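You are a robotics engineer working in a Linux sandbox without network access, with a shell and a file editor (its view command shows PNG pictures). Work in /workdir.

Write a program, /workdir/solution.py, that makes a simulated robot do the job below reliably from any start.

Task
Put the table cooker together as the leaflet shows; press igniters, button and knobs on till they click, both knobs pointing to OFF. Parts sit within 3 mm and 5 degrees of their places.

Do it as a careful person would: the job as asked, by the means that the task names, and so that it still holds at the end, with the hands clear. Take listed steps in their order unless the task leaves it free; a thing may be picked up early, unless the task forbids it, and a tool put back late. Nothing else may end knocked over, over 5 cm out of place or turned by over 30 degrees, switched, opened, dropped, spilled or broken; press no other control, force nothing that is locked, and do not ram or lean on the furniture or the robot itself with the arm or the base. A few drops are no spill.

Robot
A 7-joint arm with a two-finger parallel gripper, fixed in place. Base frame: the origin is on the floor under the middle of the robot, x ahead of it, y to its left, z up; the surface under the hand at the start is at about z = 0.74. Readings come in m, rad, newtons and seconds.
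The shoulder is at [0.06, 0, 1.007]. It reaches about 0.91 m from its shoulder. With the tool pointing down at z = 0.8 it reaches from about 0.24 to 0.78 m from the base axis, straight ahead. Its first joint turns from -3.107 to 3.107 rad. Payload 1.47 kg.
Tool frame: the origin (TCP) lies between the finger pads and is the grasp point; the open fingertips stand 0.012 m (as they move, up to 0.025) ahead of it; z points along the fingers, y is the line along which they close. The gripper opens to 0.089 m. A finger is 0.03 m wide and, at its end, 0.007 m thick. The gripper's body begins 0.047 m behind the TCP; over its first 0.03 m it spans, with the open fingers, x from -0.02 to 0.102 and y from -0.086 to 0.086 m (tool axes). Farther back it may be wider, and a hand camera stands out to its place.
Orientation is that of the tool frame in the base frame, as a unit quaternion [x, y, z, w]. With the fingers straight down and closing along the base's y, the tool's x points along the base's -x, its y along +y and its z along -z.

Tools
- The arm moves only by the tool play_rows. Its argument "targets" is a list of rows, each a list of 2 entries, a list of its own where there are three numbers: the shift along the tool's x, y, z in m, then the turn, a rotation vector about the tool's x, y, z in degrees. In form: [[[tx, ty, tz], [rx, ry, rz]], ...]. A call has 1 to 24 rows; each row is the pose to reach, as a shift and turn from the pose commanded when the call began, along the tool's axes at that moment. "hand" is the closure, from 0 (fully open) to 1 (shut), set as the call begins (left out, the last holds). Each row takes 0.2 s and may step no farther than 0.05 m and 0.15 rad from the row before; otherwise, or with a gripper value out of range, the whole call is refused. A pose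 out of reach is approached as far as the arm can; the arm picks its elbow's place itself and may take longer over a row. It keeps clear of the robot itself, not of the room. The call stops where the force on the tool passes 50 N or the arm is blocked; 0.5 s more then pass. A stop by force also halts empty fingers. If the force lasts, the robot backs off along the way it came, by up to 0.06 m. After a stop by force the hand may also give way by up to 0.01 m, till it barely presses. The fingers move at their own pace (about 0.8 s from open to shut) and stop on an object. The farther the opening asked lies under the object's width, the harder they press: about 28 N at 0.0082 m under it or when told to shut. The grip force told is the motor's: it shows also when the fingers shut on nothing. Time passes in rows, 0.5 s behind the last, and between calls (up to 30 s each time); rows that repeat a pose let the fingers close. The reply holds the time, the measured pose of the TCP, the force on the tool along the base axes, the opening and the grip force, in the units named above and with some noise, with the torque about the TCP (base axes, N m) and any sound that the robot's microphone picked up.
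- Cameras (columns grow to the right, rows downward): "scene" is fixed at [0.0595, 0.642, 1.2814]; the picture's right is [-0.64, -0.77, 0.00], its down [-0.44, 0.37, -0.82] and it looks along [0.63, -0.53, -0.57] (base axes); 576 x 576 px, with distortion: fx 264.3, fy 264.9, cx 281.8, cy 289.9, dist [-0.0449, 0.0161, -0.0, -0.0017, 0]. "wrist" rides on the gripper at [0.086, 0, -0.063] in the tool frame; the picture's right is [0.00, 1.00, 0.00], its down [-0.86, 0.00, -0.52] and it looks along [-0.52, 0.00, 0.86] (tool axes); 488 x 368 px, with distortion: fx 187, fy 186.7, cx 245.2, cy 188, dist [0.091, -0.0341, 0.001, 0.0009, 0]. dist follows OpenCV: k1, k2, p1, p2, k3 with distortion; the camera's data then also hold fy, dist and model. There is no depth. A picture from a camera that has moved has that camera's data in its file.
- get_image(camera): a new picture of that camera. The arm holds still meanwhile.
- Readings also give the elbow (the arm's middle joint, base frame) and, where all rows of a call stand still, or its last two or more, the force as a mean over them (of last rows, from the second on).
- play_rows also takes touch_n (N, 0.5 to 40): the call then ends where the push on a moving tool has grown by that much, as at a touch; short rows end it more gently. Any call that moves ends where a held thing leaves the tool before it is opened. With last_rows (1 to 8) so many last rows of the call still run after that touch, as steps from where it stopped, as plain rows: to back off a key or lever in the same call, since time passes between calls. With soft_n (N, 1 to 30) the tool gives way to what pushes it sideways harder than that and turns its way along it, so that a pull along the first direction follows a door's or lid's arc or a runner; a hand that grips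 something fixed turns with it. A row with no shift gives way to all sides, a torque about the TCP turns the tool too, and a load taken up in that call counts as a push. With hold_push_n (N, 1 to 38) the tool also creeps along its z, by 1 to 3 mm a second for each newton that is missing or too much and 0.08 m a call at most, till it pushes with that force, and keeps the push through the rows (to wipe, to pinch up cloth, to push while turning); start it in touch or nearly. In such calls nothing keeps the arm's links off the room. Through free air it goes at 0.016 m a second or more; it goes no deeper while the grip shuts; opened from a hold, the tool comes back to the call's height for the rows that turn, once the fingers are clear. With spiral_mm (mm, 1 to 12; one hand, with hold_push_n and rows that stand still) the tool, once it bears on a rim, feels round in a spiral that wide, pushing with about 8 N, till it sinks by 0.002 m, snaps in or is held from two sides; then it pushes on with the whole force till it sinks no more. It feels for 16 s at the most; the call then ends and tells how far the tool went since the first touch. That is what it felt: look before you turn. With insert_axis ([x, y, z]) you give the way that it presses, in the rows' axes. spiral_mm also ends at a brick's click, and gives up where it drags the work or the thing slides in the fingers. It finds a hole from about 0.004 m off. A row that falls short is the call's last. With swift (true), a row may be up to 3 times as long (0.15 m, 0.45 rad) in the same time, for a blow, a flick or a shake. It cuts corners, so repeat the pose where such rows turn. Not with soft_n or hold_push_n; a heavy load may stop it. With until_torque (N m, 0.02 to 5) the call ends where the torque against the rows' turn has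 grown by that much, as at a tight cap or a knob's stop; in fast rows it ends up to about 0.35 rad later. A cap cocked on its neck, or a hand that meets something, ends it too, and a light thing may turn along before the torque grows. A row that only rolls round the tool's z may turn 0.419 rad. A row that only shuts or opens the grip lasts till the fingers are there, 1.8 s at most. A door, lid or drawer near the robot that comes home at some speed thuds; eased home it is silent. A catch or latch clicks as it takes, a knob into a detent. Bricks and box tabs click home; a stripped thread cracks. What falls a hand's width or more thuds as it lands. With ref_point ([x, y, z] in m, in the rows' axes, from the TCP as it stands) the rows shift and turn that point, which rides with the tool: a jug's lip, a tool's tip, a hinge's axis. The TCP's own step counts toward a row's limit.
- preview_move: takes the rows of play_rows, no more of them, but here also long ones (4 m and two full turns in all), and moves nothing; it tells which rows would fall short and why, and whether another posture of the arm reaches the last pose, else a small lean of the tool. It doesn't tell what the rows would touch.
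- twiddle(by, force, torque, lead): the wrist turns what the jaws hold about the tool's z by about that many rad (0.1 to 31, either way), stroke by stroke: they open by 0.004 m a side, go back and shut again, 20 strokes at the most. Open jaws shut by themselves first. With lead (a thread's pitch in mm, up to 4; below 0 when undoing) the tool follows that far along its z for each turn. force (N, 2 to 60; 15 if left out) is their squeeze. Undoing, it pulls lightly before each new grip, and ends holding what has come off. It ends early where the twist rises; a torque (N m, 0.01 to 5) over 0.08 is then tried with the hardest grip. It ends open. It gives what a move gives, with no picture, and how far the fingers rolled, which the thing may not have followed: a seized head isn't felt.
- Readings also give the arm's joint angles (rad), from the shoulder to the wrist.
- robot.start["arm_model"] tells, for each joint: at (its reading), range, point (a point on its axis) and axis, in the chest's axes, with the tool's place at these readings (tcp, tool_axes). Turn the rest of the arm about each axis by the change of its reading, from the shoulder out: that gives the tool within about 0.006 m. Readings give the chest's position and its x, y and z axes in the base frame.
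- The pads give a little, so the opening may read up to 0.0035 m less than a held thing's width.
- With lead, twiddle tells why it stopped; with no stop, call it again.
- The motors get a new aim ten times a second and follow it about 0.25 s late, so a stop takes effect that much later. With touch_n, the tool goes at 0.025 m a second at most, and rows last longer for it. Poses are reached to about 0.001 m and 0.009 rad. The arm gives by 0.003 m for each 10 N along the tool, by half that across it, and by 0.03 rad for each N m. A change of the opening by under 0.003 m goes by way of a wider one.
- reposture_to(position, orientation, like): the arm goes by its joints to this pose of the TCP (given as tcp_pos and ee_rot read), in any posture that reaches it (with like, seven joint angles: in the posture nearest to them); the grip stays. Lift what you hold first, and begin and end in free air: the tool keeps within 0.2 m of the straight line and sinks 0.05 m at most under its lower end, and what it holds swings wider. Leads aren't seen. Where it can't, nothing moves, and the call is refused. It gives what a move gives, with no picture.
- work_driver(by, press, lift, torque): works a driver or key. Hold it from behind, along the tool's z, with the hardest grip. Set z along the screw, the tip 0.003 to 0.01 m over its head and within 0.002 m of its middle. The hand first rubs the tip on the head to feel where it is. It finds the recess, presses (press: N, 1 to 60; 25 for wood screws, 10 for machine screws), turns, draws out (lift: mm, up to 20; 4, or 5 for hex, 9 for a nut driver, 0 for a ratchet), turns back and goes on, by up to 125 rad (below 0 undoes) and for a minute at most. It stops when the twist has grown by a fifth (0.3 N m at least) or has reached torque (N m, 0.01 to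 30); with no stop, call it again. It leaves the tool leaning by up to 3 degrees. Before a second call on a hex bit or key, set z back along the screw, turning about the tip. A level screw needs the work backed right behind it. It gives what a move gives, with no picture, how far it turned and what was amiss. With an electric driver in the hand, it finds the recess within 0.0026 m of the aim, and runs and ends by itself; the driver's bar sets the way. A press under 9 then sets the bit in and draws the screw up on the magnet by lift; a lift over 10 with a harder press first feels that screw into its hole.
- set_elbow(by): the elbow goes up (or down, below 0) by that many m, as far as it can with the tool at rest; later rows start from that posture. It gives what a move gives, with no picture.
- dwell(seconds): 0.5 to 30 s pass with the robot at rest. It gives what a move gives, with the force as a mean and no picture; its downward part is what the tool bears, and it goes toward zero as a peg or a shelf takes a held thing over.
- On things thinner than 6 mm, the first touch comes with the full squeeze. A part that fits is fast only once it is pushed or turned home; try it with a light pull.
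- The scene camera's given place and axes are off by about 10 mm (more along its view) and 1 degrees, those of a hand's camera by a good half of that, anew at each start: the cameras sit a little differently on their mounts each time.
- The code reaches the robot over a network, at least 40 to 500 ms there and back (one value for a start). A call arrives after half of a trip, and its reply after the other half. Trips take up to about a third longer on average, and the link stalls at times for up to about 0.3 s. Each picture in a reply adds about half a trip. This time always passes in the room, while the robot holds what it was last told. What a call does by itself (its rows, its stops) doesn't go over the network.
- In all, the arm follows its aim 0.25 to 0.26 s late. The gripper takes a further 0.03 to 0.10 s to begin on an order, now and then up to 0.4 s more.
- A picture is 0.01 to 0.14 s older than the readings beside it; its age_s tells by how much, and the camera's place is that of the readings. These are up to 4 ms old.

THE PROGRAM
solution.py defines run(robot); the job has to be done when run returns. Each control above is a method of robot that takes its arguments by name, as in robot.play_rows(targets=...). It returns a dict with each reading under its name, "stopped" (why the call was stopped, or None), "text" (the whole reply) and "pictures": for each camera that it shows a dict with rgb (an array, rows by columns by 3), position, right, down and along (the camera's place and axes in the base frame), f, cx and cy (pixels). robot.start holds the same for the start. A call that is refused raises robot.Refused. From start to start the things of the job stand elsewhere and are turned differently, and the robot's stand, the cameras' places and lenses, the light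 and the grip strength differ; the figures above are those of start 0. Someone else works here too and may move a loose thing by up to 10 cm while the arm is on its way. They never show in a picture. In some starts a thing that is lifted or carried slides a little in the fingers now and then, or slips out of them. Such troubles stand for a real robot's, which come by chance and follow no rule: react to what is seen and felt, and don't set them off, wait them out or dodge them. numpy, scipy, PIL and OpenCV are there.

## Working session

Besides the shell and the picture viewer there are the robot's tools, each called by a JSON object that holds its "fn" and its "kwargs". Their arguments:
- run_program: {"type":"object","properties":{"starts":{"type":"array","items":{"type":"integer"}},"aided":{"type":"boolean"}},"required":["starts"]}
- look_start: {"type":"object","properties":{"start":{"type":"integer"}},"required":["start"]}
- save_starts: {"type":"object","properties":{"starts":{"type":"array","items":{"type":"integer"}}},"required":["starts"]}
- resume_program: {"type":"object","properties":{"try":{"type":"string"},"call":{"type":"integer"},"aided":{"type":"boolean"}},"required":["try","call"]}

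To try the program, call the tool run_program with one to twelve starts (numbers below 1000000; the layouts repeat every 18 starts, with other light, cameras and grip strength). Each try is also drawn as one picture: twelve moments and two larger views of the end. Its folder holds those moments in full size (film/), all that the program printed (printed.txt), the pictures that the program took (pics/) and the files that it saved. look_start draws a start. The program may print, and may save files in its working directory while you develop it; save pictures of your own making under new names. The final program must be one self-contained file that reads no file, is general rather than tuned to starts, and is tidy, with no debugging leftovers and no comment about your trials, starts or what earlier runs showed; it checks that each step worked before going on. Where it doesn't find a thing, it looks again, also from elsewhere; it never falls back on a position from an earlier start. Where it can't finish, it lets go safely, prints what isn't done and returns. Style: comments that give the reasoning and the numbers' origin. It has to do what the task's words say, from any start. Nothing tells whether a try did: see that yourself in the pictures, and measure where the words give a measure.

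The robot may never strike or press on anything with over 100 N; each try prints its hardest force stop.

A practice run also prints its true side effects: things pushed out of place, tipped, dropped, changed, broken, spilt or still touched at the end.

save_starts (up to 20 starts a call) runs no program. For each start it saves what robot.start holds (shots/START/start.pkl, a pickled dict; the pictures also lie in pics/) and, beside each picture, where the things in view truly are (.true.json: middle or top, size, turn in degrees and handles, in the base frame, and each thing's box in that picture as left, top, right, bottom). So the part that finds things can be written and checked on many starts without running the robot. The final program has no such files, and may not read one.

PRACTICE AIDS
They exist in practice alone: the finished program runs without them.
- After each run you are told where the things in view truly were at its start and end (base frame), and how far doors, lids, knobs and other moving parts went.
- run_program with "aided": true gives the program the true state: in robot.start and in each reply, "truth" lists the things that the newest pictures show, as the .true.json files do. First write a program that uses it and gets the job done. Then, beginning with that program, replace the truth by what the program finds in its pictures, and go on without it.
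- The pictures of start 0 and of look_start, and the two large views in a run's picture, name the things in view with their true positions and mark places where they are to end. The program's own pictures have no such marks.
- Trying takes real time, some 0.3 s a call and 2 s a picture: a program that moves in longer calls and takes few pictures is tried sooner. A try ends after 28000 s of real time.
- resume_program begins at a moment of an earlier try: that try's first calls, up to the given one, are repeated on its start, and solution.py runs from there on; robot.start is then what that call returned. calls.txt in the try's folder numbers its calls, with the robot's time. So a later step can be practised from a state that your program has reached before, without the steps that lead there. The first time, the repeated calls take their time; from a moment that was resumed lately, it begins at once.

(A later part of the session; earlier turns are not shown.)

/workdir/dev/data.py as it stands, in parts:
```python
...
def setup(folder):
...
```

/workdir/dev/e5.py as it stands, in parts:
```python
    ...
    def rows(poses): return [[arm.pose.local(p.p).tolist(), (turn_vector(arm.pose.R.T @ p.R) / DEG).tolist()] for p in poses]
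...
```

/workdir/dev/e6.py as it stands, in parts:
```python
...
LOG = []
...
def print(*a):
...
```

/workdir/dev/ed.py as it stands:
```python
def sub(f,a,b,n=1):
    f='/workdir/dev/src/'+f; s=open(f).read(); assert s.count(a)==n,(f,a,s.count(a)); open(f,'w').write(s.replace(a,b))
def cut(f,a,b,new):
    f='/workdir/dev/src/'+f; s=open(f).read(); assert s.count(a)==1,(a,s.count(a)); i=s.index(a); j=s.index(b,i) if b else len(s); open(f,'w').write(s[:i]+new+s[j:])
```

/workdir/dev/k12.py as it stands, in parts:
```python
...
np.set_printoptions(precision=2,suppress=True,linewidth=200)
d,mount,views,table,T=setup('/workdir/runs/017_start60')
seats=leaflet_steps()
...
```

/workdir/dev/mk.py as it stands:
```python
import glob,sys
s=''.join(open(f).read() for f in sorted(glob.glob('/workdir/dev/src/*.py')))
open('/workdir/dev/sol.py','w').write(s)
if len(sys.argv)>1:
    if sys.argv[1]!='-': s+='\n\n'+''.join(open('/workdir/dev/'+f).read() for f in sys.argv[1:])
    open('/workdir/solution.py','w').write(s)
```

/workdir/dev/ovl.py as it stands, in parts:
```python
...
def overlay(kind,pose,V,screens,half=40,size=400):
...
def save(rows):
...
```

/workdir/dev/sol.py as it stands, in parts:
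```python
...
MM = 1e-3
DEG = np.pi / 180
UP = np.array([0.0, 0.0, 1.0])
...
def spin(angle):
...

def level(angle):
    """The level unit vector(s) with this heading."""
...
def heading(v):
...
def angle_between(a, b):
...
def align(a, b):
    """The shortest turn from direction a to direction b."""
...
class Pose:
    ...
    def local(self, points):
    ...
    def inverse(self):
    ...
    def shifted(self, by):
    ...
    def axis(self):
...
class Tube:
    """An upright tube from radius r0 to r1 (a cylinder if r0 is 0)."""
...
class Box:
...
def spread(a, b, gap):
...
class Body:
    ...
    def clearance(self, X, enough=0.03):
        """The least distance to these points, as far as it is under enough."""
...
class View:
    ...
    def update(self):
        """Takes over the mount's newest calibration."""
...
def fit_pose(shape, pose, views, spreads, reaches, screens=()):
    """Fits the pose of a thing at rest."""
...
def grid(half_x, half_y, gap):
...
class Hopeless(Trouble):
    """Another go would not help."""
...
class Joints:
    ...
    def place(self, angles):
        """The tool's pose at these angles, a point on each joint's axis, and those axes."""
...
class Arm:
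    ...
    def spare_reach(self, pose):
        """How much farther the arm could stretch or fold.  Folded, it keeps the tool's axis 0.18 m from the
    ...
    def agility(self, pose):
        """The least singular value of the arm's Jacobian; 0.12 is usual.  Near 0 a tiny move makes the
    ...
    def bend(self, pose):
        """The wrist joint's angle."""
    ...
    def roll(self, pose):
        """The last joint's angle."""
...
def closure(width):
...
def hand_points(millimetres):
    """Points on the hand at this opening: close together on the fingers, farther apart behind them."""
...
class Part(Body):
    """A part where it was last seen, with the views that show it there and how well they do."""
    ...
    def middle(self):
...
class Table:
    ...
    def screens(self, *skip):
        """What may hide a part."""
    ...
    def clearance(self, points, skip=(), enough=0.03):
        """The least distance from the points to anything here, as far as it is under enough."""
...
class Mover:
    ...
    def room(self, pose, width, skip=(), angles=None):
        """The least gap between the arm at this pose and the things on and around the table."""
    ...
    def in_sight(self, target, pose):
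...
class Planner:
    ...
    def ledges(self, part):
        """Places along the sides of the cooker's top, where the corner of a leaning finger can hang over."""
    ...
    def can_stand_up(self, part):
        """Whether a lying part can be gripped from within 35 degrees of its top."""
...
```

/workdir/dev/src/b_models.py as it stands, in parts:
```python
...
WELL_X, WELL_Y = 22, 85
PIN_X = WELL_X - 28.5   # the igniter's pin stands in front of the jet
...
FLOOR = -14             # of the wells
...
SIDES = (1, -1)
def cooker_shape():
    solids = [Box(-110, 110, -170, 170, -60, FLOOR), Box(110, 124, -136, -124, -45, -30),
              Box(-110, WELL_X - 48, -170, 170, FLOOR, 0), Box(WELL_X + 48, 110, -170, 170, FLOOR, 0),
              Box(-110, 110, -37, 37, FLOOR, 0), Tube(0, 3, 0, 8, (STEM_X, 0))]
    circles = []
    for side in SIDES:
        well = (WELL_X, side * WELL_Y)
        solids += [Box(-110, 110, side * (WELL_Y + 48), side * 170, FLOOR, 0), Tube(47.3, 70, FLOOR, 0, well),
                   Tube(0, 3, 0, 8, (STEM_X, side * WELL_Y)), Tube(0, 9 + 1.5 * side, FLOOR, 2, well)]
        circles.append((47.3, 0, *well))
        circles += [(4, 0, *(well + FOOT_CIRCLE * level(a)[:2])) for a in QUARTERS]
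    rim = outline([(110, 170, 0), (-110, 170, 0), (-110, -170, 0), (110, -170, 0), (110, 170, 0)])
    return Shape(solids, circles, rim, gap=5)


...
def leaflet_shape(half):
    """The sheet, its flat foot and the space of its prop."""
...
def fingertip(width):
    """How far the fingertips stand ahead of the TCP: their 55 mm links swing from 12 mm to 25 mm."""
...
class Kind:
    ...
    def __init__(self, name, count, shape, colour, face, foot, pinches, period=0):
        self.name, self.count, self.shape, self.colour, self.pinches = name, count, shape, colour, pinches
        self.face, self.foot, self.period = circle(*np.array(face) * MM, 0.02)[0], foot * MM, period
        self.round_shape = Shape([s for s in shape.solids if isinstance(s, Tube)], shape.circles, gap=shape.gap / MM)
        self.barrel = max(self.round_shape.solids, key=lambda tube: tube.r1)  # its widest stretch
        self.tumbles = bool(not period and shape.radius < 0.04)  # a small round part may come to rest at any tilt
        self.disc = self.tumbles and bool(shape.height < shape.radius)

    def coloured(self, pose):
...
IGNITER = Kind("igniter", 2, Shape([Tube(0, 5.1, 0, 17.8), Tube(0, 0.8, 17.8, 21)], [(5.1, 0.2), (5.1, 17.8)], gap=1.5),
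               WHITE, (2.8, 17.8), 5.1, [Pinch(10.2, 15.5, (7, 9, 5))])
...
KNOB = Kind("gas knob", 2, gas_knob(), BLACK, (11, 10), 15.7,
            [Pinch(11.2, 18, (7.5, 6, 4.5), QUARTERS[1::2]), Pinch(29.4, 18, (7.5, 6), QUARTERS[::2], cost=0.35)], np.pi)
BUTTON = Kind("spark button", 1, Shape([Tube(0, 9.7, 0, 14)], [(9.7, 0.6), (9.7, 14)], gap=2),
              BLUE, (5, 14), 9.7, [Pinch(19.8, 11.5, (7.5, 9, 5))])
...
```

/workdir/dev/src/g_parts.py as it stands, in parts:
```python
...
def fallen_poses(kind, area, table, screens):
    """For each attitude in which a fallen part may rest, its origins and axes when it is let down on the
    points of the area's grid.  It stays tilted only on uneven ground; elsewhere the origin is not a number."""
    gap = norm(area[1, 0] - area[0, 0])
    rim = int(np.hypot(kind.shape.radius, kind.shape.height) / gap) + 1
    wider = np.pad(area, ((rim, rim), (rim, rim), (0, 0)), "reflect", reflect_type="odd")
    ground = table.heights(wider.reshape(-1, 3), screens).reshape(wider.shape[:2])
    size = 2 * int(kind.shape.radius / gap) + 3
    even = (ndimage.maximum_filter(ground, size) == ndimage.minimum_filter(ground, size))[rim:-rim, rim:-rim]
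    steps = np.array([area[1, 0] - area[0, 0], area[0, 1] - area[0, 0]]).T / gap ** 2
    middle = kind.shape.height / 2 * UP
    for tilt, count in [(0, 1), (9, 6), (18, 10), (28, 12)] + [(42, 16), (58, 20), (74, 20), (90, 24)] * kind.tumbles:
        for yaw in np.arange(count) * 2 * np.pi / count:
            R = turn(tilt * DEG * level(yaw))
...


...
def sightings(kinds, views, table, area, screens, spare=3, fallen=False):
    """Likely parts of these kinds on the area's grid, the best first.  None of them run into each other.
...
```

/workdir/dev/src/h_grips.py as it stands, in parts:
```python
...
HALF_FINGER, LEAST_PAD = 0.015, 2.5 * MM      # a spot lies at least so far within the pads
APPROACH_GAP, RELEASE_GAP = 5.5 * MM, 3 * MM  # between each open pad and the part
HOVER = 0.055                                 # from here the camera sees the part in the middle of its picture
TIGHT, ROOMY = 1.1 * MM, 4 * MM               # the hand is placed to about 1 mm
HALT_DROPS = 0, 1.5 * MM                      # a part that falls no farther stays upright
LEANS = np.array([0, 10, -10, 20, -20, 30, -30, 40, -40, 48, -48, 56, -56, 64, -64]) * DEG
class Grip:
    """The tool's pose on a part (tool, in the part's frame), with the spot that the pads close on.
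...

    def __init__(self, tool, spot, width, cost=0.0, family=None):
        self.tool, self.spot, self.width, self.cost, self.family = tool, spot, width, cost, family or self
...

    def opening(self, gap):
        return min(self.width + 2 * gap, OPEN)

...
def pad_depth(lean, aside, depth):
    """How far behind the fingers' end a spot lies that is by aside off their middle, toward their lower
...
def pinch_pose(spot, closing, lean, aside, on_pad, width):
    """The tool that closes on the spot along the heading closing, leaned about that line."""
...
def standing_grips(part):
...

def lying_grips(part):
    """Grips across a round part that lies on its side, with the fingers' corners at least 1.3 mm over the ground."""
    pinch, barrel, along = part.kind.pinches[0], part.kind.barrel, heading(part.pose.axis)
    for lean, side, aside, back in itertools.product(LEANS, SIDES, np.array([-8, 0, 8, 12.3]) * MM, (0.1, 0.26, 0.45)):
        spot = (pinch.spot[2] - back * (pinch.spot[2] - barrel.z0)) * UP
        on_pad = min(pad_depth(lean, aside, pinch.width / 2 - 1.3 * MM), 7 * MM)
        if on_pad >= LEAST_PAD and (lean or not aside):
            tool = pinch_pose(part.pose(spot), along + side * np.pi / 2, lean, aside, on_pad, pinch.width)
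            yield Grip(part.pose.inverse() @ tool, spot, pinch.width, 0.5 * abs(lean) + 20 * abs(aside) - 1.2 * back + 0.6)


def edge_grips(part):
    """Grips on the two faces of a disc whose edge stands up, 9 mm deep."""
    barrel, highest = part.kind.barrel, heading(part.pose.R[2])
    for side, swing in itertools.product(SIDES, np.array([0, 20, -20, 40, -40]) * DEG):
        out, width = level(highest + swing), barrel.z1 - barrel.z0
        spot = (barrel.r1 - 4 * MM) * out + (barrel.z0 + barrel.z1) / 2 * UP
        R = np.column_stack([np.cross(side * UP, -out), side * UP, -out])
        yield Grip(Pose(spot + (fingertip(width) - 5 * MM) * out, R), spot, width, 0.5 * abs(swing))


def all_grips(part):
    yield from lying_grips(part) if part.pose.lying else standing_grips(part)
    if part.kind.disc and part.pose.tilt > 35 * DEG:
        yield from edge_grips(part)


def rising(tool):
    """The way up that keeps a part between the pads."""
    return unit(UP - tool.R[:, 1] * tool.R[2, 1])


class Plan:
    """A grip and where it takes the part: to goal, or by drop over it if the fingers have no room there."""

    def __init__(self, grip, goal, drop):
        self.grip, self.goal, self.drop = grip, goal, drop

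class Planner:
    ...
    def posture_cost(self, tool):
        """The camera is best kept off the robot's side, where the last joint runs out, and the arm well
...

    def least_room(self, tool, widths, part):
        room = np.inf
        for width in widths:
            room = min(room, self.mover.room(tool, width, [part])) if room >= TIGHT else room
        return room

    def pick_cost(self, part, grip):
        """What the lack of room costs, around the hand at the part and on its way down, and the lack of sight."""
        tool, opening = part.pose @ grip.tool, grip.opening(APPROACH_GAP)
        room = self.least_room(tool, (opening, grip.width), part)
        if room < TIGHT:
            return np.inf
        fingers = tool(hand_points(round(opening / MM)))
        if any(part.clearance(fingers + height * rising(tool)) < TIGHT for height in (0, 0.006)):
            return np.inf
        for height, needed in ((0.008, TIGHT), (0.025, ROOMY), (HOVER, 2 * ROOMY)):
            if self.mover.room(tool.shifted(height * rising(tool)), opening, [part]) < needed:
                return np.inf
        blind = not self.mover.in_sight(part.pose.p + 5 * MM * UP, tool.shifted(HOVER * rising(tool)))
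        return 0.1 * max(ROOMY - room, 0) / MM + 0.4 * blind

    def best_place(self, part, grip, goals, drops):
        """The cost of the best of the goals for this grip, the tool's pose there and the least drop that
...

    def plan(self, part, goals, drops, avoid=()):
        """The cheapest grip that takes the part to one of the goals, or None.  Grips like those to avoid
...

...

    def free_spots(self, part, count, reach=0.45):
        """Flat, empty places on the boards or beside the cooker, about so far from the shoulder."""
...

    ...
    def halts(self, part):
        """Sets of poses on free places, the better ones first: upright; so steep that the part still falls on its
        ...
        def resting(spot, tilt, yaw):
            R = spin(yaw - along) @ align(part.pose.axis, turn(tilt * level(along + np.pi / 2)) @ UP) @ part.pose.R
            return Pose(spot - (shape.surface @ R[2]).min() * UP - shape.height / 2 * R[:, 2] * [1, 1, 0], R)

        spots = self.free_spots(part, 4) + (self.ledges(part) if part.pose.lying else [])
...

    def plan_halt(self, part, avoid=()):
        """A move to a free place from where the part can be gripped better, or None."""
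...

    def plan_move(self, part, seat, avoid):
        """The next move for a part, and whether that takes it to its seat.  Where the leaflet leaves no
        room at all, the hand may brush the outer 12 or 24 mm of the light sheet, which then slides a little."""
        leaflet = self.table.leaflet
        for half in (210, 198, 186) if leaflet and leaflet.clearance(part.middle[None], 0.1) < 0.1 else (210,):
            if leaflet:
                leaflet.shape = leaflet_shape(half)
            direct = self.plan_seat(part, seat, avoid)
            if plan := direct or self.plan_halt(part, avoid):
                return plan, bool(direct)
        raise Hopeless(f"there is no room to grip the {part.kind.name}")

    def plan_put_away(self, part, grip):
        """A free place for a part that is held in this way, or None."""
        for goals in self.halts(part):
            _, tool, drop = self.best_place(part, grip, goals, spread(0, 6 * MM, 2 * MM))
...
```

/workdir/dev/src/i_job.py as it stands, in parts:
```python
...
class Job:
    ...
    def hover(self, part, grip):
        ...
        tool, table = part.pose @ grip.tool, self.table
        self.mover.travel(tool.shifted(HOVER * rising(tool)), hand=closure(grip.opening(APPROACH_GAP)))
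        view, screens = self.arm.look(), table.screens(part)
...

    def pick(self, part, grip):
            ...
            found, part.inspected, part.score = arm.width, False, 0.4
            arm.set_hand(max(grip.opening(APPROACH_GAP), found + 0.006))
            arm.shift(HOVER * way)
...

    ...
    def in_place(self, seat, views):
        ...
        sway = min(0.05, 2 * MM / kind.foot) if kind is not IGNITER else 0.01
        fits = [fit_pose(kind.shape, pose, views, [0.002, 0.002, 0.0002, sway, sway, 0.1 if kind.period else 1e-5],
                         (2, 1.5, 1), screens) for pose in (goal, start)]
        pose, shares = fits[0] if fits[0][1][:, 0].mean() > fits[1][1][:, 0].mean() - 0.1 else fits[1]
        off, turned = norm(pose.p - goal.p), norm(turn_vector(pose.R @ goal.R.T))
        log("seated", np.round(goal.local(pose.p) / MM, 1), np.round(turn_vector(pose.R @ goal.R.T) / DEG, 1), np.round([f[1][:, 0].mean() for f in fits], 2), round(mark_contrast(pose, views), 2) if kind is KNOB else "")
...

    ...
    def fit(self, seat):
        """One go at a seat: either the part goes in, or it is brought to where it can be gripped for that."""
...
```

```bash
cd /workdir/dev; export OMP_NUM_THREADS=1 OPENBLAS_NUM_THREADS=1; cat > /tmp/p1.py <<'E'
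from ed import *
sub('b_models.py','''        self.tumbles = bool(not period and shape.radius < 0.04)  # a small round part may come to rest at any tilt
        self.disc = self.tumbles and bool(shape.height < shape.radius)
''','''        self.small = bool(shape.radius < 0.04)                   # it may come to rest at any tilt
        self.disc = self.small and bool(shape.height < shape.radius)
''')
sub('g_parts.py','* kind.tumbles:','* kind.small:')
sub('b_models.py','''        solids += [Box(-110, 110, side * (WELL_Y + 48), side * 170, FLOOR, 0), Tube(47.3, 70, FLOOR, 0, well),
''','''        solids += [Box(-110, 110, side * (WELL_Y + 48), side * 170, FLOOR, 0), Tube(47.3, 70, FLOOR, 0, well),
                   Tube(0, 2, FLOOR, FLOOR + 9, (PIN_X, side * WELL_Y)),
''')
sub('h_grips.py','''APPROACH_GAP, RELEASE_GAP = 5.5 * MM, 3 * MM  # between each open pad and the part
''','''APPROACH_GAP, RELEASE_GAP = 5.5 * MM, 3 * MM  # between each open pad and the part
CRAMPED_GAP = 2.2 * MM                        # the same where there is no room for more
''')
cut('h_grips.py','    def __init__(self, tool, spot, width, cost=0.0, family=None):','    def opening(','''    def __init__(self, tool, spot, width, cost=0.0, family=None, gap=APPROACH_GAP):
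        self.tool, self.spot, self.width, self.cost, self.family = tool, spot, width, cost, family or self
        self.part, self.ready = tool.inverse(), self.opening(gap)

''')
cut('h_grips.py','def lying_grips(part):','def rising(tool)','''def lying_grips(part):
    """Grips across a part that lies on its side, with the fingers' corners at least 1.3 mm over the ground."""
    barrel, along = part.kind.barrel, heading(part.pose.axis)
    for lean, side, aside, up in itertools.product(LEANS, SIDES, np.array([-8, 0, 8, 12.3]) * MM, (0.79, 0.65, 0.48)):
        spot = (barrel.z0 + up * (barrel.z1 - barrel.z0)) * UP
        on_pad = min(pad_depth(lean, aside, barrel.r1 - 1.3 * MM), 7 * MM)
        if on_pad >= LEAST_PAD and (lean or not aside):
            tool = pinch_pose(part.pose(spot), along + side * np.pi / 2, lean, aside, on_pad, 2 * barrel.r1)
            yield Grip(part.pose.inverse() @ tool, spot, 2 * barrel.r1, 0.5 * abs(lean) + 20 * abs(aside) + 1.4 * up)


def end_grips(part):
    """Grips on the top and the foot of a tipped part: a disc by its upper edge, any other on its axis."""
    kind, highest = part.kind, heading(part.pose.R[2])
    low, high, off = (kind.barrel.z0, kind.barrel.z1, kind.barrel.r1 - 4 * MM) if kind.disc else (0, kind.shape.height, 0)
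    for side, swing, on_pad in itertools.product(SIDES, LEANS[:9], (5 * MM, 3 * MM)):
        out = level(highest + swing)
        spot, R = off * out + (low + high) / 2 * UP, np.column_stack([np.cross(side * UP, -out), side * UP, -out])
        yield Grip(Pose(spot + (fingertip(high - low) - on_pad) * out, R), spot, high - low,
                   0.5 * abs(swing) - 50 * on_pad + (0.3 if kind.disc else 2.5))


def usual_grips(part):
    yield from lying_grips(part) if part.pose.lying else standing_grips(part)
    if part.pose.lying or part.kind.disc and part.pose.tilt > 35 * DEG:
        yield from end_grips(part)


def cramped_grips(part):
    """The usual grips with the fingers barely open, and with the part near either side of the pads."""
    for grip, shift in itertools.product(usual_grips(part), np.array([0, 8, -8, 12, -12]) * MM):
        tool = grip.tool @ Pose([shift, 0, 0])
        if abs(tool.local(grip.spot)[0]) <= HALF_FINGER - LEAST_PAD:
            yield Grip(tool, grip.spot, grip.width, grip.cost + 20 * abs(shift), (grip.family, shift), CRAMPED_GAP)


''')
sub('h_grips.py','tool, opening = part.pose @ grip.tool, grip.opening(APPROACH_GAP)','tool, opening = part.pose @ grip.tool, grip.ready')
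cut('h_grips.py','    def plan(self, part, goals, drops, avoid=()):','    def free_spots(','''    def ranked(self, part, grips, avoid):
        """The grips that the arm can reach, each with a first cost, the cheapest first.  Grips like those to
        avoid cost more."""
        options = []
        for grip in grips:
            tool = part.pose @ grip.tool
            tried = sum(angle_between(tool.R[:, 0], other.R[:, 0]) < 20 * DEG for other in avoid)
            options.append((grip.cost + self.posture_cost(tool) + 0.5 * tried, grip))
        return sorted((option for option in options if option[0] < np.inf), key=lambda option: option[0])

    def plan(self, part, options, pick_cost, goals, drops):
        """The cheapest of the options that takes the part to one of the goals, or None.  The search ends
        where no further grip can do clearly better."""
        places, best = {}, (np.inf, None)
        for cost, grip in options:
            least = min([place[0] for place in places.values()], default=0)
            if cost + (least if best[1] else 0) >= best[0] - 0.05:
                break
            if cost + places.get(grip.family, [0])[0] < best[0]:
                cost += pick_cost(part, grip)
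                if cost < best[0]:
                    if grip.family not in places:
                        places[grip.family] = self.best_place(part, grip, goals, drops)
                    more, tool, drop = places[grip.family]
                    if cost + more < best[0]:
                        best = cost + more, Plan(grip, tool @ grip.part, drop)
        return best[1]

    def targets(self, part, seat):
        """Where a part may be taken, the better places first: the goals, the drops and whether that is its seat.
        A lying part is first stood up and measured anew."""
        if not part.pose.lying:
            # A part that is let go early must already be 3 mm deep in its hole.
            drops = [0] if seat.clicks else spread(0, min(seat.entry - 3 * MM, 8 * MM), MM)
            yield [self.table.cooker.pose @ Pose(seat.pose.p, spin(yaw)) for yaw in seat.yaws], drops, True
        for goals in self.halts(part):
            yield goals, HALT_DROPS, False

''')
cut('h_grips.py','    def plan_halt(self','    def plan_put_away(','''    def plan_move(self, part, seat, avoid):
        """The next move for a part, and whether that takes it to its seat.  Where the leaflet leaves no
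        room at all, the hand may brush the outer 12 or 24 mm of the light sheet, which then slides a little."""
        leaflet = self.table.leaflet
        halves = (210, 198, 186) if leaflet and leaflet.clearance(part.middle[None], 0.1) < 0.1 else (210,)
        for grips, half in itertools.product((usual_grips, cramped_grips), halves):
            if leaflet:
                leaflet.shape = leaflet_shape(half)
            options, pick_cost = self.ranked(part, grips(part), avoid), lru_cache(maxsize=None)(self.pick_cost)
            for goals, drops, direct in self.targets(part, seat):
                if plan := self.plan(part, options, pick_cost, goals, drops):
                    return plan, direct
        raise Hopeless(f"there is no room to grip the {part.kind.name}")

''')
sub('i_job.py','hand=closure(grip.opening(APPROACH_GAP))','hand=closure(grip.ready)')
sub('i_job.py','max(grip.opening(APPROACH_GAP), found + 0.006)','max(grip.ready, found + 0.006)')
cut('i_job.py','        fits = [fit_pose(kind.shape, pose, views, [0.002, 0.002, 0.0002, sway','        off, turned = norm','''        fits = [fit_pose(kind.shape, pose, views, [0.002, 0.002, 0.0002, tilt, tilt, 0.1 if kind.period else 1e-5],
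                         (2, 1.5, 1), screens) for pose, tilt in ((goal, 0.002), (goal, sway), (start, sway))]
        # Black on black, a cap's two rims can be mixed up and seem tilted: that has to fit clearly better.
        pose, shares = fits[np.argmax([fit[1][:, 0].mean() - handicap for fit, handicap in zip(fits, (0, 0.11, 0.12))])]
''')
E
PYTHONPATH=. python3 /tmp/p1.py; python3 mk.py; cat > t17.py <<'E'
from data import *
import sys
np.set_printoptions(precision=4,suppress=True,linewidth=200)
def mk(run,n):
    global job,table,views
    d,mount,views,table,T=setup('/workdir/runs/'+run)
    class Rb: start=d['start']
    job=Job(Rb); job.arm.mount=mount; job.table.__dict__.update(table.__dict__); table=job.table
    for seat in job.seats[:n]:
        p=Part(seat.kind,table.cooker.pose@seat.pose); p.seat=seat; table.parts.append(p)
def go(part,seat,steps=1):
    table.parts.append(part)
    for _ in range(steps):
      t=time.time()
      try:
        plan,direct=job.planner.plan_move(part,seat,())
        print(part.kind.name,round(part.pose.tilt/DEG),direct,'w',round(plan.grip.width/MM,1),round(plan.grip.ready/MM,1),'lean',round(angle_between((part.pose@plan.grip.tool).axis,-UP)/DEG),round(angle_between((plan.goal@plan.grip.tool).axis,-UP)/DEG),'spot',np.round(plan.grip.spot/MM,1),np.round(plan.grip.part(plan.grip.spot)/MM,1),'goal',np.round(table.cooker.pose.local(plan.goal.p)/MM),round(plan.goal.tilt/DEG),plan.drop,round(time.time()-t),flush=True)
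      except Hopeless as e: print(part.kind.name,e,time.time()-t,flush=True); break
      part.pose=plan.goal
      if direct or not part.pose.lying: break
    table.parts.remove(part)
def lying(kind,mid,h):
    R=align(UP,level(h*DEG)); return Part(kind,Pose(np.array(mid)-kind.shape.height/2*R[:,2],R))
if __name__=='__main__':
  if sys.argv[1]=='a':
    mk('017_start65',0); go(lying(IGNITER,[0.5005,0.292,table.z+0.0511],11),job.seats[0],3)
    mk('017_start65',13); V=views[179:182]
    area=np.array([0.385,0.11,0.75])+grid(0.04,0.04,2.5*MM); t=time.time()
    F=sightings([KNOB],V,table,area,table.screens(),8,fallen=True)
    for p in F: print(p.middle,round(p.pose.tilt/DEG),round(heading(p.pose.axis)/DEG),round(p.score,2),time.time()-t)
    if F: go(F[0],job.seats[13],3)
  else:
    mk('017_start55',1); table.cooker.pose=Pose([0.505,0.041,table.cooker.pose.p[2]],spin(1*DEG)); go(lying(IGNITER,[0.495,-0.057,table.z+0.0511],-15),job.seats[1],3)
    mk('017_start55',0); table.cooker.pose=Pose([0.505,0.041,table.cooker.pose.p[2]],spin(1*DEG))
    for seat in job.seats[:14]:
        p=Part(seat.kind,table.cooker.pose@seat.pose); p.seat=seat; table.parts.append(p)
    go(Part(BUTTON,Pose([0.38,0.033,table.z])),job.seats[14])
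E
(timeout 560 python3 t17.py a > /tmp/a.txt 2>&1 &  timeout 560 python3 t17.py b > /tmp/b.txt 2>&1; wait); cat /tmp/a.txt /tmp/b.txt
```

```text
igniter there is no room to grip the igniter 15.457536935806274
[0.3787 0.11   0.7556] 91 -180 0.5 15.491786479949951
gas knob there is no room to grip the gas knob 35.61217260360718
igniter there is no room to grip the igniter 16.17366361618042
spark button 0 True w 19.8 24.2 lean 0 0 spot [ 0.   0.  11.5] [12.   0.  17.5] goal [-82.   0.   0.] 0 0 32
```

```bash
cd /workdir/dev; export OMP_NUM_THREADS=1 OPENBLAS_NUM_THREADS=1; cat > t18.py <<'E'
from t17 import *
import t17
def why(part):
    job,table=t17.job,t17.table; table.parts.append(part); P=job.planner
    opts=P.ranked(part,cramped_grips(part),()); rows=[]
    for c,g in opts:
        tool=part.pose@g.tool
        r=min(job.mover.room(tool,w,[part]) for w in (g.ready,g.width))
        rows.append((r,c,g))
    rows.sort(key=lambda r:-r[0]); print(len(opts),'local',table.cooker.pose.local(part.middle)/MM)
    for r,c,g in rows[:6]: print(round(r/MM,1),round(c,2),'w',round(g.width/MM,1),'lean',round(angle_between((part.pose@g.tool).axis,-UP)/DEG),g.part(g.spot)/MM,P.pick_cost(part,g))
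    table.parts.remove(part)
mk('017_start65',0); why(lying(IGNITER,[0.5005,0.292,t17.table.z+0.0511],11))
mk('017_start65',13); why(lying(KNOB,[0.3787,0.11,t17.table.z+0.0157],180))
mk('017_start55',1); t17.table.cooker.pose=Pose([0.505,0.041,t17.table.cooker.pose.p[2]],spin(1*DEG)); why(lying(IGNITER,[0.495,-0.057,t17.table.z+0.0511],-15))
E
timeout 560 python3 t18.py; python3 - <<'E'
from ovl import *
d,mount,views,table,T=setup('/workdir/runs/017_start65'); R=align(UP,level(11*DEG)); a=overlay(IGNITER,Pose(np.array([0.5005,0.292,table.z+0.0511])-0.0105*R[:,2],R),views[23:26],[],70,450)
d,mount,views,table,T=setup('/workdir/runs/017_start55'); R=align(UP,level(-15*DEG)); b=overlay(IGNITER,Pose(np.array([0.495,-0.057,table.z+0.0511])-0.0105*R[:,2],R),views[40:43],[],70,450)
save([a,b])
E
```

```text
438 local [ 2.3855 57.9028 -8.9   ]
-0.8 1.86 w 10.2 lean 40 [-12.3      0.      22.1666] inf
-1.4 1.96 w 10.2 lean 48 [-12.3      0.      22.1812] inf
-1.8 1.54 w 10.2 lean 30 [-12.3      0.      22.0325] inf
-1.8 1.96 w 10.2 lean 30 [12.3    -0.     22.0325] inf
-1.9 1.67 w 10.2 lean 40 [-12.3      0.      22.1666] inf
-1.9 1.3 w 10.2 lean 30 [-12.3     -0.      22.0325] inf
760 local [-119.1898 -124.2474  -44.3   ]
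1.2 1.81 w 31.4 lean 10 [12.      0.     17.5904] inf
1.2 2.31 w 31.4 lean 10 [-12.      -0.      17.5904] inf
0.0 1.62 w 31.4 lean 10 [12.      0.     17.5904] inf
0.0 2.13 w 31.4 lean 10 [-12.      -0.      17.5904] inf
-1.4 1.39 w 31.4 lean 10 [12.      0.     17.5904] inf
-1.4 1.9 w 31.4 lean 10 [-12.      -0.      17.5904] inf
302 local [-11.7088 -97.8106  -8.9   ]
-0.3 1.16 w 10.2 lean 0 [-12.       0.      21.0616] inf
-0.6 1.28 w 10.2 lean 10 [-12.3    -0.     21.479] inf
-0.8 1.35 w 10.2 lean 0 [-12.       0.      21.0616] inf
-1.0 1.93 w 10.2 lean 20 [-12.3      0.      21.8004] inf
-1.2 1.48 w 10.2 lean 10 [-12.3    -0.     21.479] inf
-1.2 1.27 w 10.2 lean 0 [-8.      0.     21.0616] inf
```

View /workdir/view/a.png

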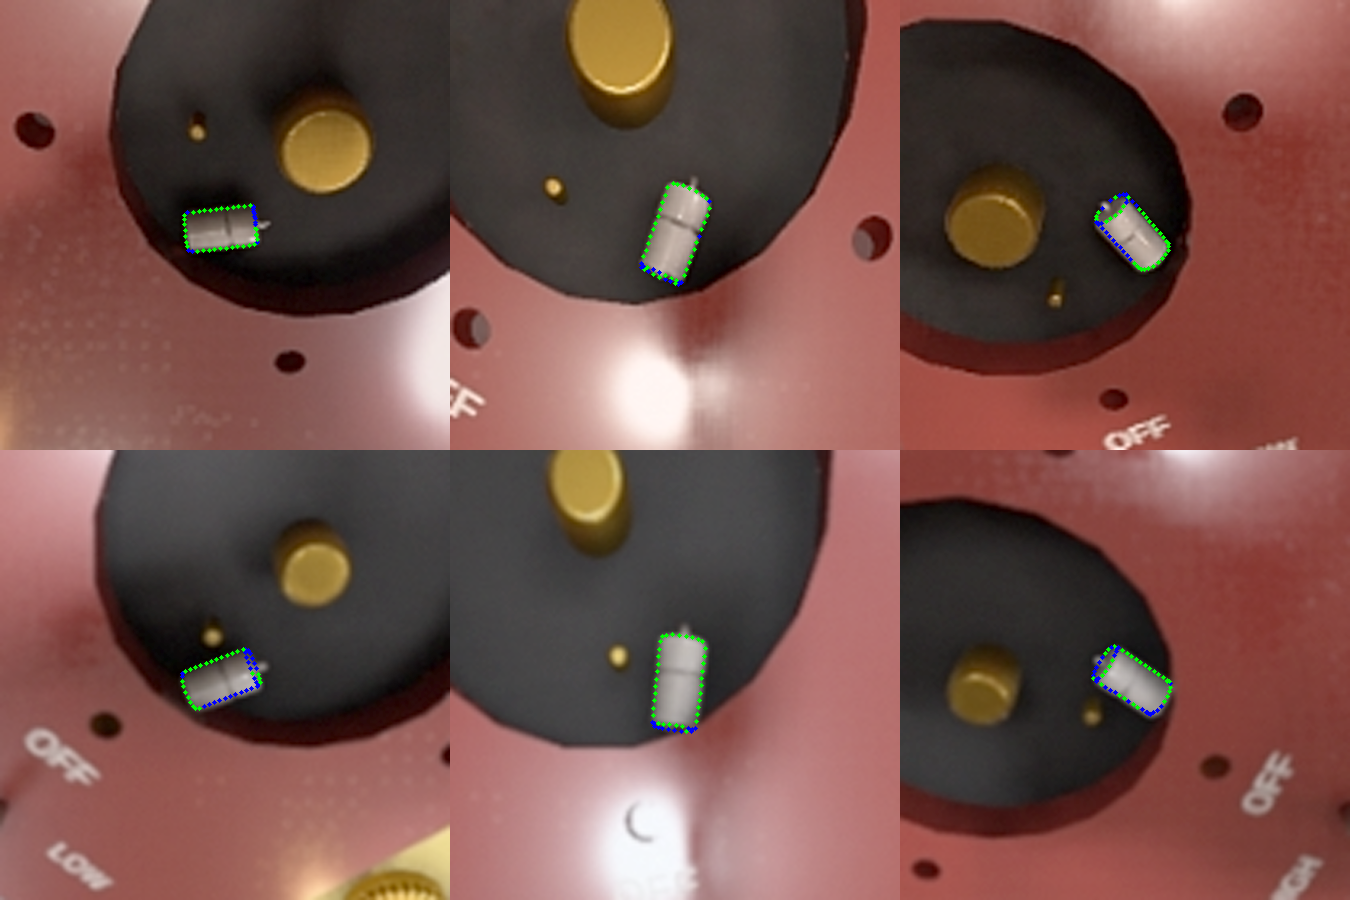

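```bash
cd /workdir/dev; export OMP_NUM_THREADS=1 OPENBLAS_NUM_THREADS=1; cat > /tmp/p1.py <<'E'
from ed import *
sub('b_models.py','Tube(0, 2, FLOOR, FLOOR + 9,','Tube(0, 1.5, FLOOR, FLOOR + 9,')
sub('h_grips.py','''CRAMPED_GAP = 2.2 * MM                        # the same where there is no room for more
''','')
sub('h_grips.py','''        self.part, self.ready = tool.inverse(), self.opening(gap)
''','''        self.part, self.ready = tool.inverse(), self.opening(gap)
        self.margin = TIGHT if gap == APPROACH_GAP else 0  # a last resort goes by touch
''')
cut('h_grips.py','    for grip, shift in itertools.product(usual_grips','def rising(','''    for grip, shift in itertools.product(usual_grips(part), np.array([0, 4, -4, 8, -8, 12, -12]) * MM):
        tool, family = grip.tool @ Pose([shift, 0, 0]), (grip.family, shift)
        if abs(tool.local(grip.spot)[0]) <= HALF_FINGER - LEAST_PAD:
            for gap, cost in ((3 * MM, 0), (MM, 0.5)):
                yield Grip(tool, grip.spot, grip.width, grip.cost + cost + 20 * abs(shift), family, gap)


''')
cut('h_grips.py','    def least_room(self','    def best_place','''    def least_room(self, tool, widths, part):
        room = np.inf
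        for width in widths:
            room = min(room, self.mover.room(tool, width, [part])) if room >= 0 else room
        return room

    def pick_cost(self, part, grip):
        """What the lack of room costs, around the hand at the part and on its way down, and the lack of sight."""
        tool = part.pose @ grip.tool
        room = self.least_room(tool, (grip.ready, grip.width), part)
        if room < grip.margin:
            return np.inf
        fingers = tool(hand_points(round(grip.ready / MM)))
        if any(part.clearance(fingers + height * rising(tool)) < grip.margin for height in (0, 0.006)):
            return np.inf
        for height, needed in ((0.008, grip.margin), (0.025, 3.6 * grip.margin), (HOVER, 2 * ROOMY)):
            if self.mover.room(tool.shifted(height * rising(tool)), grip.ready, [part]) < needed:
                return np.inf
        blind = not self.mover.in_sight(part.pose.p + 5 * MM * UP, tool.shifted(HOVER * rising(tool)))
        return 0.1 * max(ROOMY - room, 0) / MM + 0.4 * blind + (room < TIGHT)

''')
E
PYTHONPATH=. python3 /tmp/p1.py; python3 mk.py; (timeout 560 python3 t17.py a > /tmp/a.txt 2>&1 &  timeout 560 python3 t17.py b > /tmp/b.txt 2>&1; wait); cat /tmp/a.txt /tmp/b.txt
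```

```text
igniter 90 False w 10.2 12.2 lean 40 40 spot [ 0.   0.  14.1] [-12.3   0.   22.2] goal [  75. -429.  -47.] 90 0 24
igniter 90 False w 10.2 21.2 lean 64 26 spot [0.  0.  8.5] [-12.3   0.   21.7] goal [-80. 159.   0.] 0 0.0015 18
[0.3787 0.11   0.7556] 91 -180 0.5 12.961031675338745
gas knob there is no room to grip the gas knob 64.38118171691895
igniter 90 False w 10.2 12.2 lean 0 0 spot [ 0.   0.  11.6] [-12.    0.   21.1] goal [-90. 410. -47.] 90 0.0015 25
igniter 90 False w 21.0 32.0 lean 0 0 spot [ 0.   0.  10.5] [-0.  0. 22.] goal [ 53. 310. -47.] 90 0 8
igniter 90 False w 21.0 32.0 lean 0 0 spot [ 0.   0.  10.5] [-0.  0. 22.] goal [ 53. 310. -47.] 90 0 8
spark button 0 True w 19.8 25.8 lean 0 0 spot [ 0.   0.  11.5] [12.   0.  17.5] goal [-82.   0.   0.] 0 0 65
```

```bash
cd /workdir/dev; export OMP_NUM_THREADS=1 OPENBLAS_NUM_THREADS=1; cat > t19.py <<'E'
from t17 import *
import t17
mk('017_start55',1); job,table=t17.job,t17.table; P=job.planner
table.cooker.pose=Pose([0.505,0.041,table.cooker.pose.p[2]],spin(1*DEG))
part=lying(IGNITER,[0.495,-0.057,table.z+0.0511],-15); table.parts.append(part)
H=list(P.halts(part)); print([len(h) for h in H],P.ledges(part))
for g in H[-1]: print(np.round(table.cooker.pose.local(g.p)/MM),round(heading(g.axis)/DEG),P.can_stand_up(Part(IGNITER,g)))
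part.pose=[g for g in H[-1]][0]
opts=P.ranked(part,usual_grips(part),())
for c,g in opts:
    a=angle_between(g.tool.axis,-UP)/DEG
    if a<45 or c<1.1: 
        pc=P.pick_cost(part,g)
        if pc<9: print(round(c,2),round(a),round(pc,2),g.part(g.spot)/MM,round(g.width/MM),P.best_place(part,g,H[0],HALT_DROPS)[0],P.best_place(part,g,H[-1],HALT_DROPS)[0])
E
timeout 560 python3 t19.py
```

```text
[96, 24] [array([0.4222, 0.1985, 0.7994]), array([ 0.4278, -0.1193,  0.7994]), array([0.4522, 0.199 , 0.7994]), array([ 0.4578, -0.1187,  0.7994])]
[  79. -345.  -47.] 150 False
[  80. -338.  -47.] -170 False
[  73. -350.  -47.] 110 False
[-23. 408. -47.] -133 False
[-29. 410. -47.] -93 False
[-20. 401. -47.] -173 False
[  38. -406.  -47.] 143 False
[  40. -400.  -47.] -177 False
[  32. -410.  -47.] 103 False
[ 18. 367. -47.] -138 False
[ 12. 370. -47.] -98 False
[ 20. 360. -47.] -178 False
[ 59. 306. -47.] -145 False
[ 53. 310. -47.] -105 False
[ 60. 299. -47.] 175 False
[  79. -285.  -47.] 155 False
[  80. -277.  -47.] -165 False
[  74. -290.  -47.] 115 False
[ -22. -427.  -47.] 138 False
[ -20. -421.  -47.] 178 False
[ -29. -430.  -47.] 98 False
[-83. 408. -47.] -128 False
[-90. 410. -47.] -88 False
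[-80. 402. -47.] -168 False
```

```bash
cd /workdir/dev; export OMP_NUM_THREADS=1 OPENBLAS_NUM_THREADS=1; cat > t19.py <<'E'
from t17 import *
import t17
for run in ('017_start55','017_start65','017_start60','017_start58'):
  mk(run,1); job,table=t17.job,t17.table; P=job.planner; arm=job.arm
  print(run,arm.shoulder,arm.wrist_offset,arm.hand_length)
  if run!='017_start55': continue
  for R in (0.5,0.55,0.6,0.65,0.7,0.75):
    for dy in (0,40,70,100):
        b=-45*DEG; part=lying(IGNITER,arm.shoulder*[1,1,0]+R*level(b)+(table.z+0.0131)*UP,b/DEG+180+dy); out=[]
        for g in lying_grips(part):
            a=angle_between(g.tool.axis,-UP)/DEG; tool=part.pose@g.tool
            if a<45 and tool.R[2,0]>0 and g.spot[2]<0.01 and abs(g.part(g.spot)[0])>0.012: out.append((round(a),round(P.posture_cost(tool),2),round(arm.bend(tool),2),round(arm.agility(tool),3),round(arm.roll(tool),1),round(arm.spare_reach(tool),2)))
        print(R,dy,str(out).replace('np.float64',''))
E
timeout 560 python3 t19.py
```

```text
017_start55 [0.0602 0.     1.0069] 0.07583963343793272 0.24659999999999993
0.5 0 [(42, (0.17), (-0.88), (0.095), (0.0), (0.13)), (34, (0.2), (-1.15), (0.11), (0.0), (0.11)), (26, inf, (-1.4), (0.121), (0.0), (0.09))]
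0.5 40 [(42, (0.21), (-0.2), (0.122), (-1.0), (0.2)), (34, (0.24), (-0.24), (0.128), (-1.2), (0.18)), (26, (0.28), (-0.23), (0.131), (-1.3), (0.17))]
0.5 70 [(42, (0.23), (0.47), (0.128), (-1.5), (0.25)), (34, (0.26), (0.51), (0.128), (-1.5), (0.24)), (26, (0.29), (0.58), (0.128), (-1.6), (0.23))]
0.5 100 [(42, (0.24), (1.05), (0.108), (-1.8), (0.15)), (34, (0.27), (1.15), (0.105), (-1.8), (0.13)), (26, (0.3), (1.25), (0.101), (-1.8), (0.11))]
0.55 0 [(42, (0.17), (-0.76), (0.092), (0.0), (0.18)), (34, (0.2), (-1.02), (0.109), (0.0), (0.16)), (26, (0.22), (-1.26), (0.123), (0.0), (0.14))]
0.55 40 [(42, (0.21), (-0.14), (0.124), (-1.0), (0.24)), (34, (0.24), (-0.2), (0.131), (-1.1), (0.23)), (26, (0.27), (-0.2), (0.133), (-1.3), (0.22))]
0.55 70 [(42, (0.23), (0.53), (0.121), (-1.5), (0.2)), (34, (0.26), (0.56), (0.122), (-1.5), (0.2)), (26, (0.29), (0.62), (0.121), (-1.6), (0.19))]
0.55 100 [(42, (0.24), (1.14), (0.095), (-1.8), (0.1)), (34, (0.27), (1.24), (0.089), (-1.8), (0.09)), (26, (0.3), (1.35), (0.083), (-1.8), (0.07))]
0.6 0 [(42, (0.17), (-0.65), (0.088), (0.0), (0.23)), (34, (0.2), (-0.9), (0.105), (0.0), (0.21)), (26, (0.22), (-1.12), (0.121), (0.0), (0.19))]
0.6 40 [(42, (0.21), (-0.07), (0.123), (-1.0), (0.23)), (34, (0.24), (-0.13), (0.13), (-1.1), (0.24)), (26, (0.27), (-0.15), (0.133), (-1.3), (0.24))]
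0.6 70 [(42, (0.23), (0.6), (0.112), (-1.4), (0.15)), (34, (0.26), (0.63), (0.112), (-1.5), (0.15)), (26, (0.29), (0.68), (0.111), (-1.6), (0.14))]
0.6 100 [(42, (0.24), (1.26), (0.075), (-1.8), (0.06)), (34, (0.27), (1.38), (0.065), (-1.8), (0.04)), (26, (0.37), (1.5), (0.053), (-1.8), (0.03))]
0.65 0 [(42, (0.17), (-0.54), (0.084), (0.0), (0.22)), (34, (0.2), (-0.77), (0.1), (0.0), (0.23)), (26, (0.22), (-1.0), (0.116), (0.0), (0.22))]
0.65 40 [(42, (0.21), (0.01), (0.123), (-1.0), (0.19)), (34, (0.24), (-0.06), (0.129), (-1.1), (0.19)), (26, (0.27), (-0.08), (0.131), (-1.3), (0.2))]
0.65 70 [(42, (0.22), (0.69), (0.099), (-1.4), (0.11)), (34, (0.25), (0.71), (0.099), (-1.5), (0.1)), (26, (0.29), (0.76), (0.097), (-1.5), (0.1))]
0.65 100 [(42, inf, (1.48), (0.034), (-1.8), (0.01)), (34, inf, (1.69), (0.002), (-1.8), (-0.01)), (26, inf, (1.74), (0.002), (-1.8), (-0.02))]
0.7 0 [(42, (0.17), (-0.42), (0.082), (0.0), (0.17)), (34, (0.2), (-0.65), (0.094), (0.0), (0.18)), (26, (0.22), (-0.87), (0.109), (0.0), (0.17))]
0.7 40 [(42, (0.21), (0.11), (0.122), (-1.0), (0.14)), (34, (0.24), (0.03), (0.125), (-1.1), (0.15)), (26, (0.27), (-0.0), (0.126), (-1.2), (0.15))]
0.7 70 [(42, (0.22), (0.81), (0.079), (-1.4), (0.06)), (34, (0.25), (0.83), (0.078), (-1.5), (0.06)), (26, (0.28), (0.87), (0.075), (-1.5), (0.05))]
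0.7 100 [(42, inf, (1.63), (0.001), (-1.8), (-0.04)), (34, inf, (1.68), (0.001), (-1.8), (-0.05)), (26, inf, (1.73), (0.002), (-1.8), (-0.07))]
0.75 0 [(42, (0.17), (-0.3), (0.081), (0.0), (0.12)), (34, (0.2), (-0.52), (0.087), (0.0), (0.13)), (26, (0.22), (-0.73), (0.099), (0.0), (0.13))]
0.75 40 [(42, (0.21), (0.23), (0.106), (-1.0), (0.09)), (34, (0.24), (0.14), (0.111), (-1.1), (0.1)), (26, (0.27), (0.1), (0.114), (-1.2), (0.1))]
0.75 70 [(42, inf, (1.02), (0.038), (-1.4), (0.01)), (34, inf, (1.04), (0.036), (-1.5), (0.01)), (26, inf, (1.1), (0.029), (-1.5), (0.01))]
0.75 100 [(42, inf, (1.62), (0.001), (-1.8), (-0.09)), (34, inf, (1.67), (0.001), (-1.8), (-0.1)), (26, inf, (1.71), (0.001), (-1.8), (-0.11))]
017_start65 [0.06  0.    1.007] 0.07603795105077467 0.24669999999999992
017_start60 [0.0598 0.0001 1.0071] 0.07636628837386297 0.24690000000000012
017_start58 [ 0.06   -0.0001  1.0072] 0.07587654446533529 0.24680000000000013
```

```bash
cd /workdir/dev; export OMP_NUM_THREADS=1 OPENBLAS_NUM_THREADS=1; cat > /tmp/p1.py <<'E'
from ed import *
sub('h_grips.py','''            return Pose(spot - (shape.surface @ R[2]).min() * UP - shape.height / 2 * R[:, 2] * [1, 1, 0], R)
''','''            lowest = min(tube.z0 * np.cos(tilt) - tube.r1 * np.sin(tilt) for tube in part.kind.round_shape.solids)
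            return Pose(spot - lowest * UP - shape.height / 2 * R[:, 2] * [1, 1, 0], R)
''')
sub('h_grips.py','at least 1.3 mm over','at least 1.4 mm over')
sub('h_grips.py','barrel.r1 - 1.3 * MM','barrel.r1 - 1.4 * MM')
E
PYTHONPATH=. python3 /tmp/p1.py; python3 mk.py; cat > t19.py <<'E'
from t17 import *
import t17
mk('017_start65',13); job,table=t17.job,t17.table; P=job.planner
part=lying(KNOB,[0.3787,0.11,table.z+0.0157],180); table.parts.append(part)
H=list(P.halts(part)); n=0
for c,g in P.ranked(part,cramped_grips(part),()):
    pc=P.pick_cost(part,g)
    if pc<9 and n<6:
        n+=1; tool=part.pose@g.tool; print(round(c,2),round(pc,2),np.round(tool.axis,2),np.round(tool.R[:,0],2),g.part(g.spot)/MM,round(g.width/MM),[P.best_place(part,g,h,HALT_DROPS)[0] for h in H],[len(h) for h in H])
E
(timeout 560 python3 t19.py > /tmp/a.txt 2>&1 &  timeout 560 python3 t17.py b > /tmp/b.txt 2>&1; wait); cat /tmp/a.txt /tmp/b.txt
```

```text
igniter 90 False w 10.2 12.2 lean 0 0 spot [ 0.   0.  11.6] [-12.    0.   21.2] goal [-90. 410. -47.] 90 0 21
igniter 90 False w 10.2 21.2 lean 64 26 spot [0.  0.  8.5] [-12.3   0.   22. ] goal [-80. 159.  -0.] 0 0.0015 17
spark button 0 True w 19.8 25.8 lean 0 0 spot [ 0.   0.  11.5] [12.   0.  17.5] goal [-82.   0.   0.] 0 0 60
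```

```bash
cd /workdir/dev; export OMP_NUM_THREADS=1 OPENBLAS_NUM_THREADS=1; cat > /tmp/p1.py <<'E'
from ed import *
sub('h_grips.py','''        for height, needed in ((0.008, grip.margin), (0.025, 3.6 * grip.margin), (HOVER, 2 * ROOMY)):
''','''        for height, needed in zip((0.008, 0.025, HOVER), (TIGHT, ROOMY, 2 * ROOMY) if grip.margin else (0, 0, ROOMY)):
''')
E
PYTHONPATH=. python3 /tmp/p1.py; python3 mk.py; (timeout 560 python3 t19.py > /tmp/a.txt 2>&1 &  timeout 560 python3 t13.py > /tmp/b.txt 2>&1; wait); cat /tmp/a.txt /tmp/b.txt; grep -n "DROP" /workdir/runs/017_start{55,65}/log.txt | cut -c1-90 | grep "igniter\|knob\|button"
```

```text
1.62 1.8 [ 0.17 -0.   -0.98] [ 0.98 -0.    0.17] [12.      0.     17.5904] 31 [inf, np.float64(0.13996003301738094), np.float64(0.03490658504007854)] [96, 48, 23]
1.62 1.8 [ 0.17 -0.   -0.98] [ 0.98 -0.    0.17] [12.      0.     17.5904] 31 [inf, np.float64(0.1399600330173809), np.float64(0.03490658504007854)] [96, 48, 23]
1.81 0.68 [ 0.17 -0.   -0.98] [ 0.98 -0.    0.17] [12.      0.     17.5904] 31 [inf, np.float64(0.13997011868504258), np.float64(0.03490658504007854)] [96, 48, 23]
1.81 0.68 [ 0.17 -0.   -0.98] [ 0.98 -0.    0.17] [12.      0.     17.5904] 31 [inf, np.float64(0.13997011868504258), np.float64(0.03490658504007854)] [96, 48, 23]
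2.12 1.8 [ 0.17 -0.   -0.98] [ 0.98 -0.    0.17] [12.      0.     17.5904] 31 [inf, np.float64(0.13996003301738094), np.float64(0.03490658504007854)] [96, 48, 23]
2.12 1.8 [ 0.17 -0.   -0.98] [ 0.98 -0.    0.17] [12.      0.     17.5904] 31 [inf, np.float64(0.1399600330173809), np.float64(0.03490658504007854)] [96, 48, 23]
90 False lean 10 10 spot 8.5 [ 8.  -0.  22.3] goal [  17. -348.  -47.] 90 0 12
90 False lean 56 34 spot 11.6 [-12.3  -0.   22.2] goal [ -80. -159.    0.] 0 0 17
90 True lean 0 0 spot 15.5 [ 0.   0.  17.9] goal [ -6.  85. -14.] 0 0 6
-90 False lean 56 34 spot 11.6 [-12.3  -0.   22.2] goal [ -80. -159.    0.] 0 0 18
-90 True lean 0 0 spot 15.5 [ 0.   0.  17.9] goal [ -6.  85. -14.] 0 0 6
90 False lean 48 48 spot 8.5 [-12.3  -0.   22.3] goal [  76. -368.  -47.] 90 0 6
90 False lean 64 26 spot 8.5 [-12.3   0.   22. ] goal [-80. 159.   0.] 0 0.0015 22
90 True lean 0 0 spot 15.5 [ 0.   0.  17.9] goal [ -6.  85. -14.] 0 0 5
-90 False lean 56 34 spot 11.6 [-12.3  -0.   22.2] goal [-80. 159.   0.] 0 0 8
-90 True lean 0 0 spot 15.5 [ 0.   0.  17.9] goal [ -6.  85. -14.] 0 0 6
/workdir/runs/017_start55/log.txt:5:[55 p20 t137] DROP left igniter [-48.  11.   0.] [([0.
/workdir/runs/017_start55/log.txt:25:[112 p37 t264] DROP right igniter [-19.  -1.   0.] [(
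/workdir/runs/017_start55/log.txt:227:[613 p137 t1298] DROP spark button [-44.  -6.   0.] 
/workdir/runs/017_start65/log.txt:7:[53 p20 t128] DROP left igniter [ -6. -30.   0.] [([0.
/workdir/runs/017_start65/log.txt:315:[813 p179 t1655] DROP right gas knob [-31. -38.   0.
```

```bash
cd /workdir/dev; python3 mk.py rec.py e6.py drop.py
```

```text
(no output)
```

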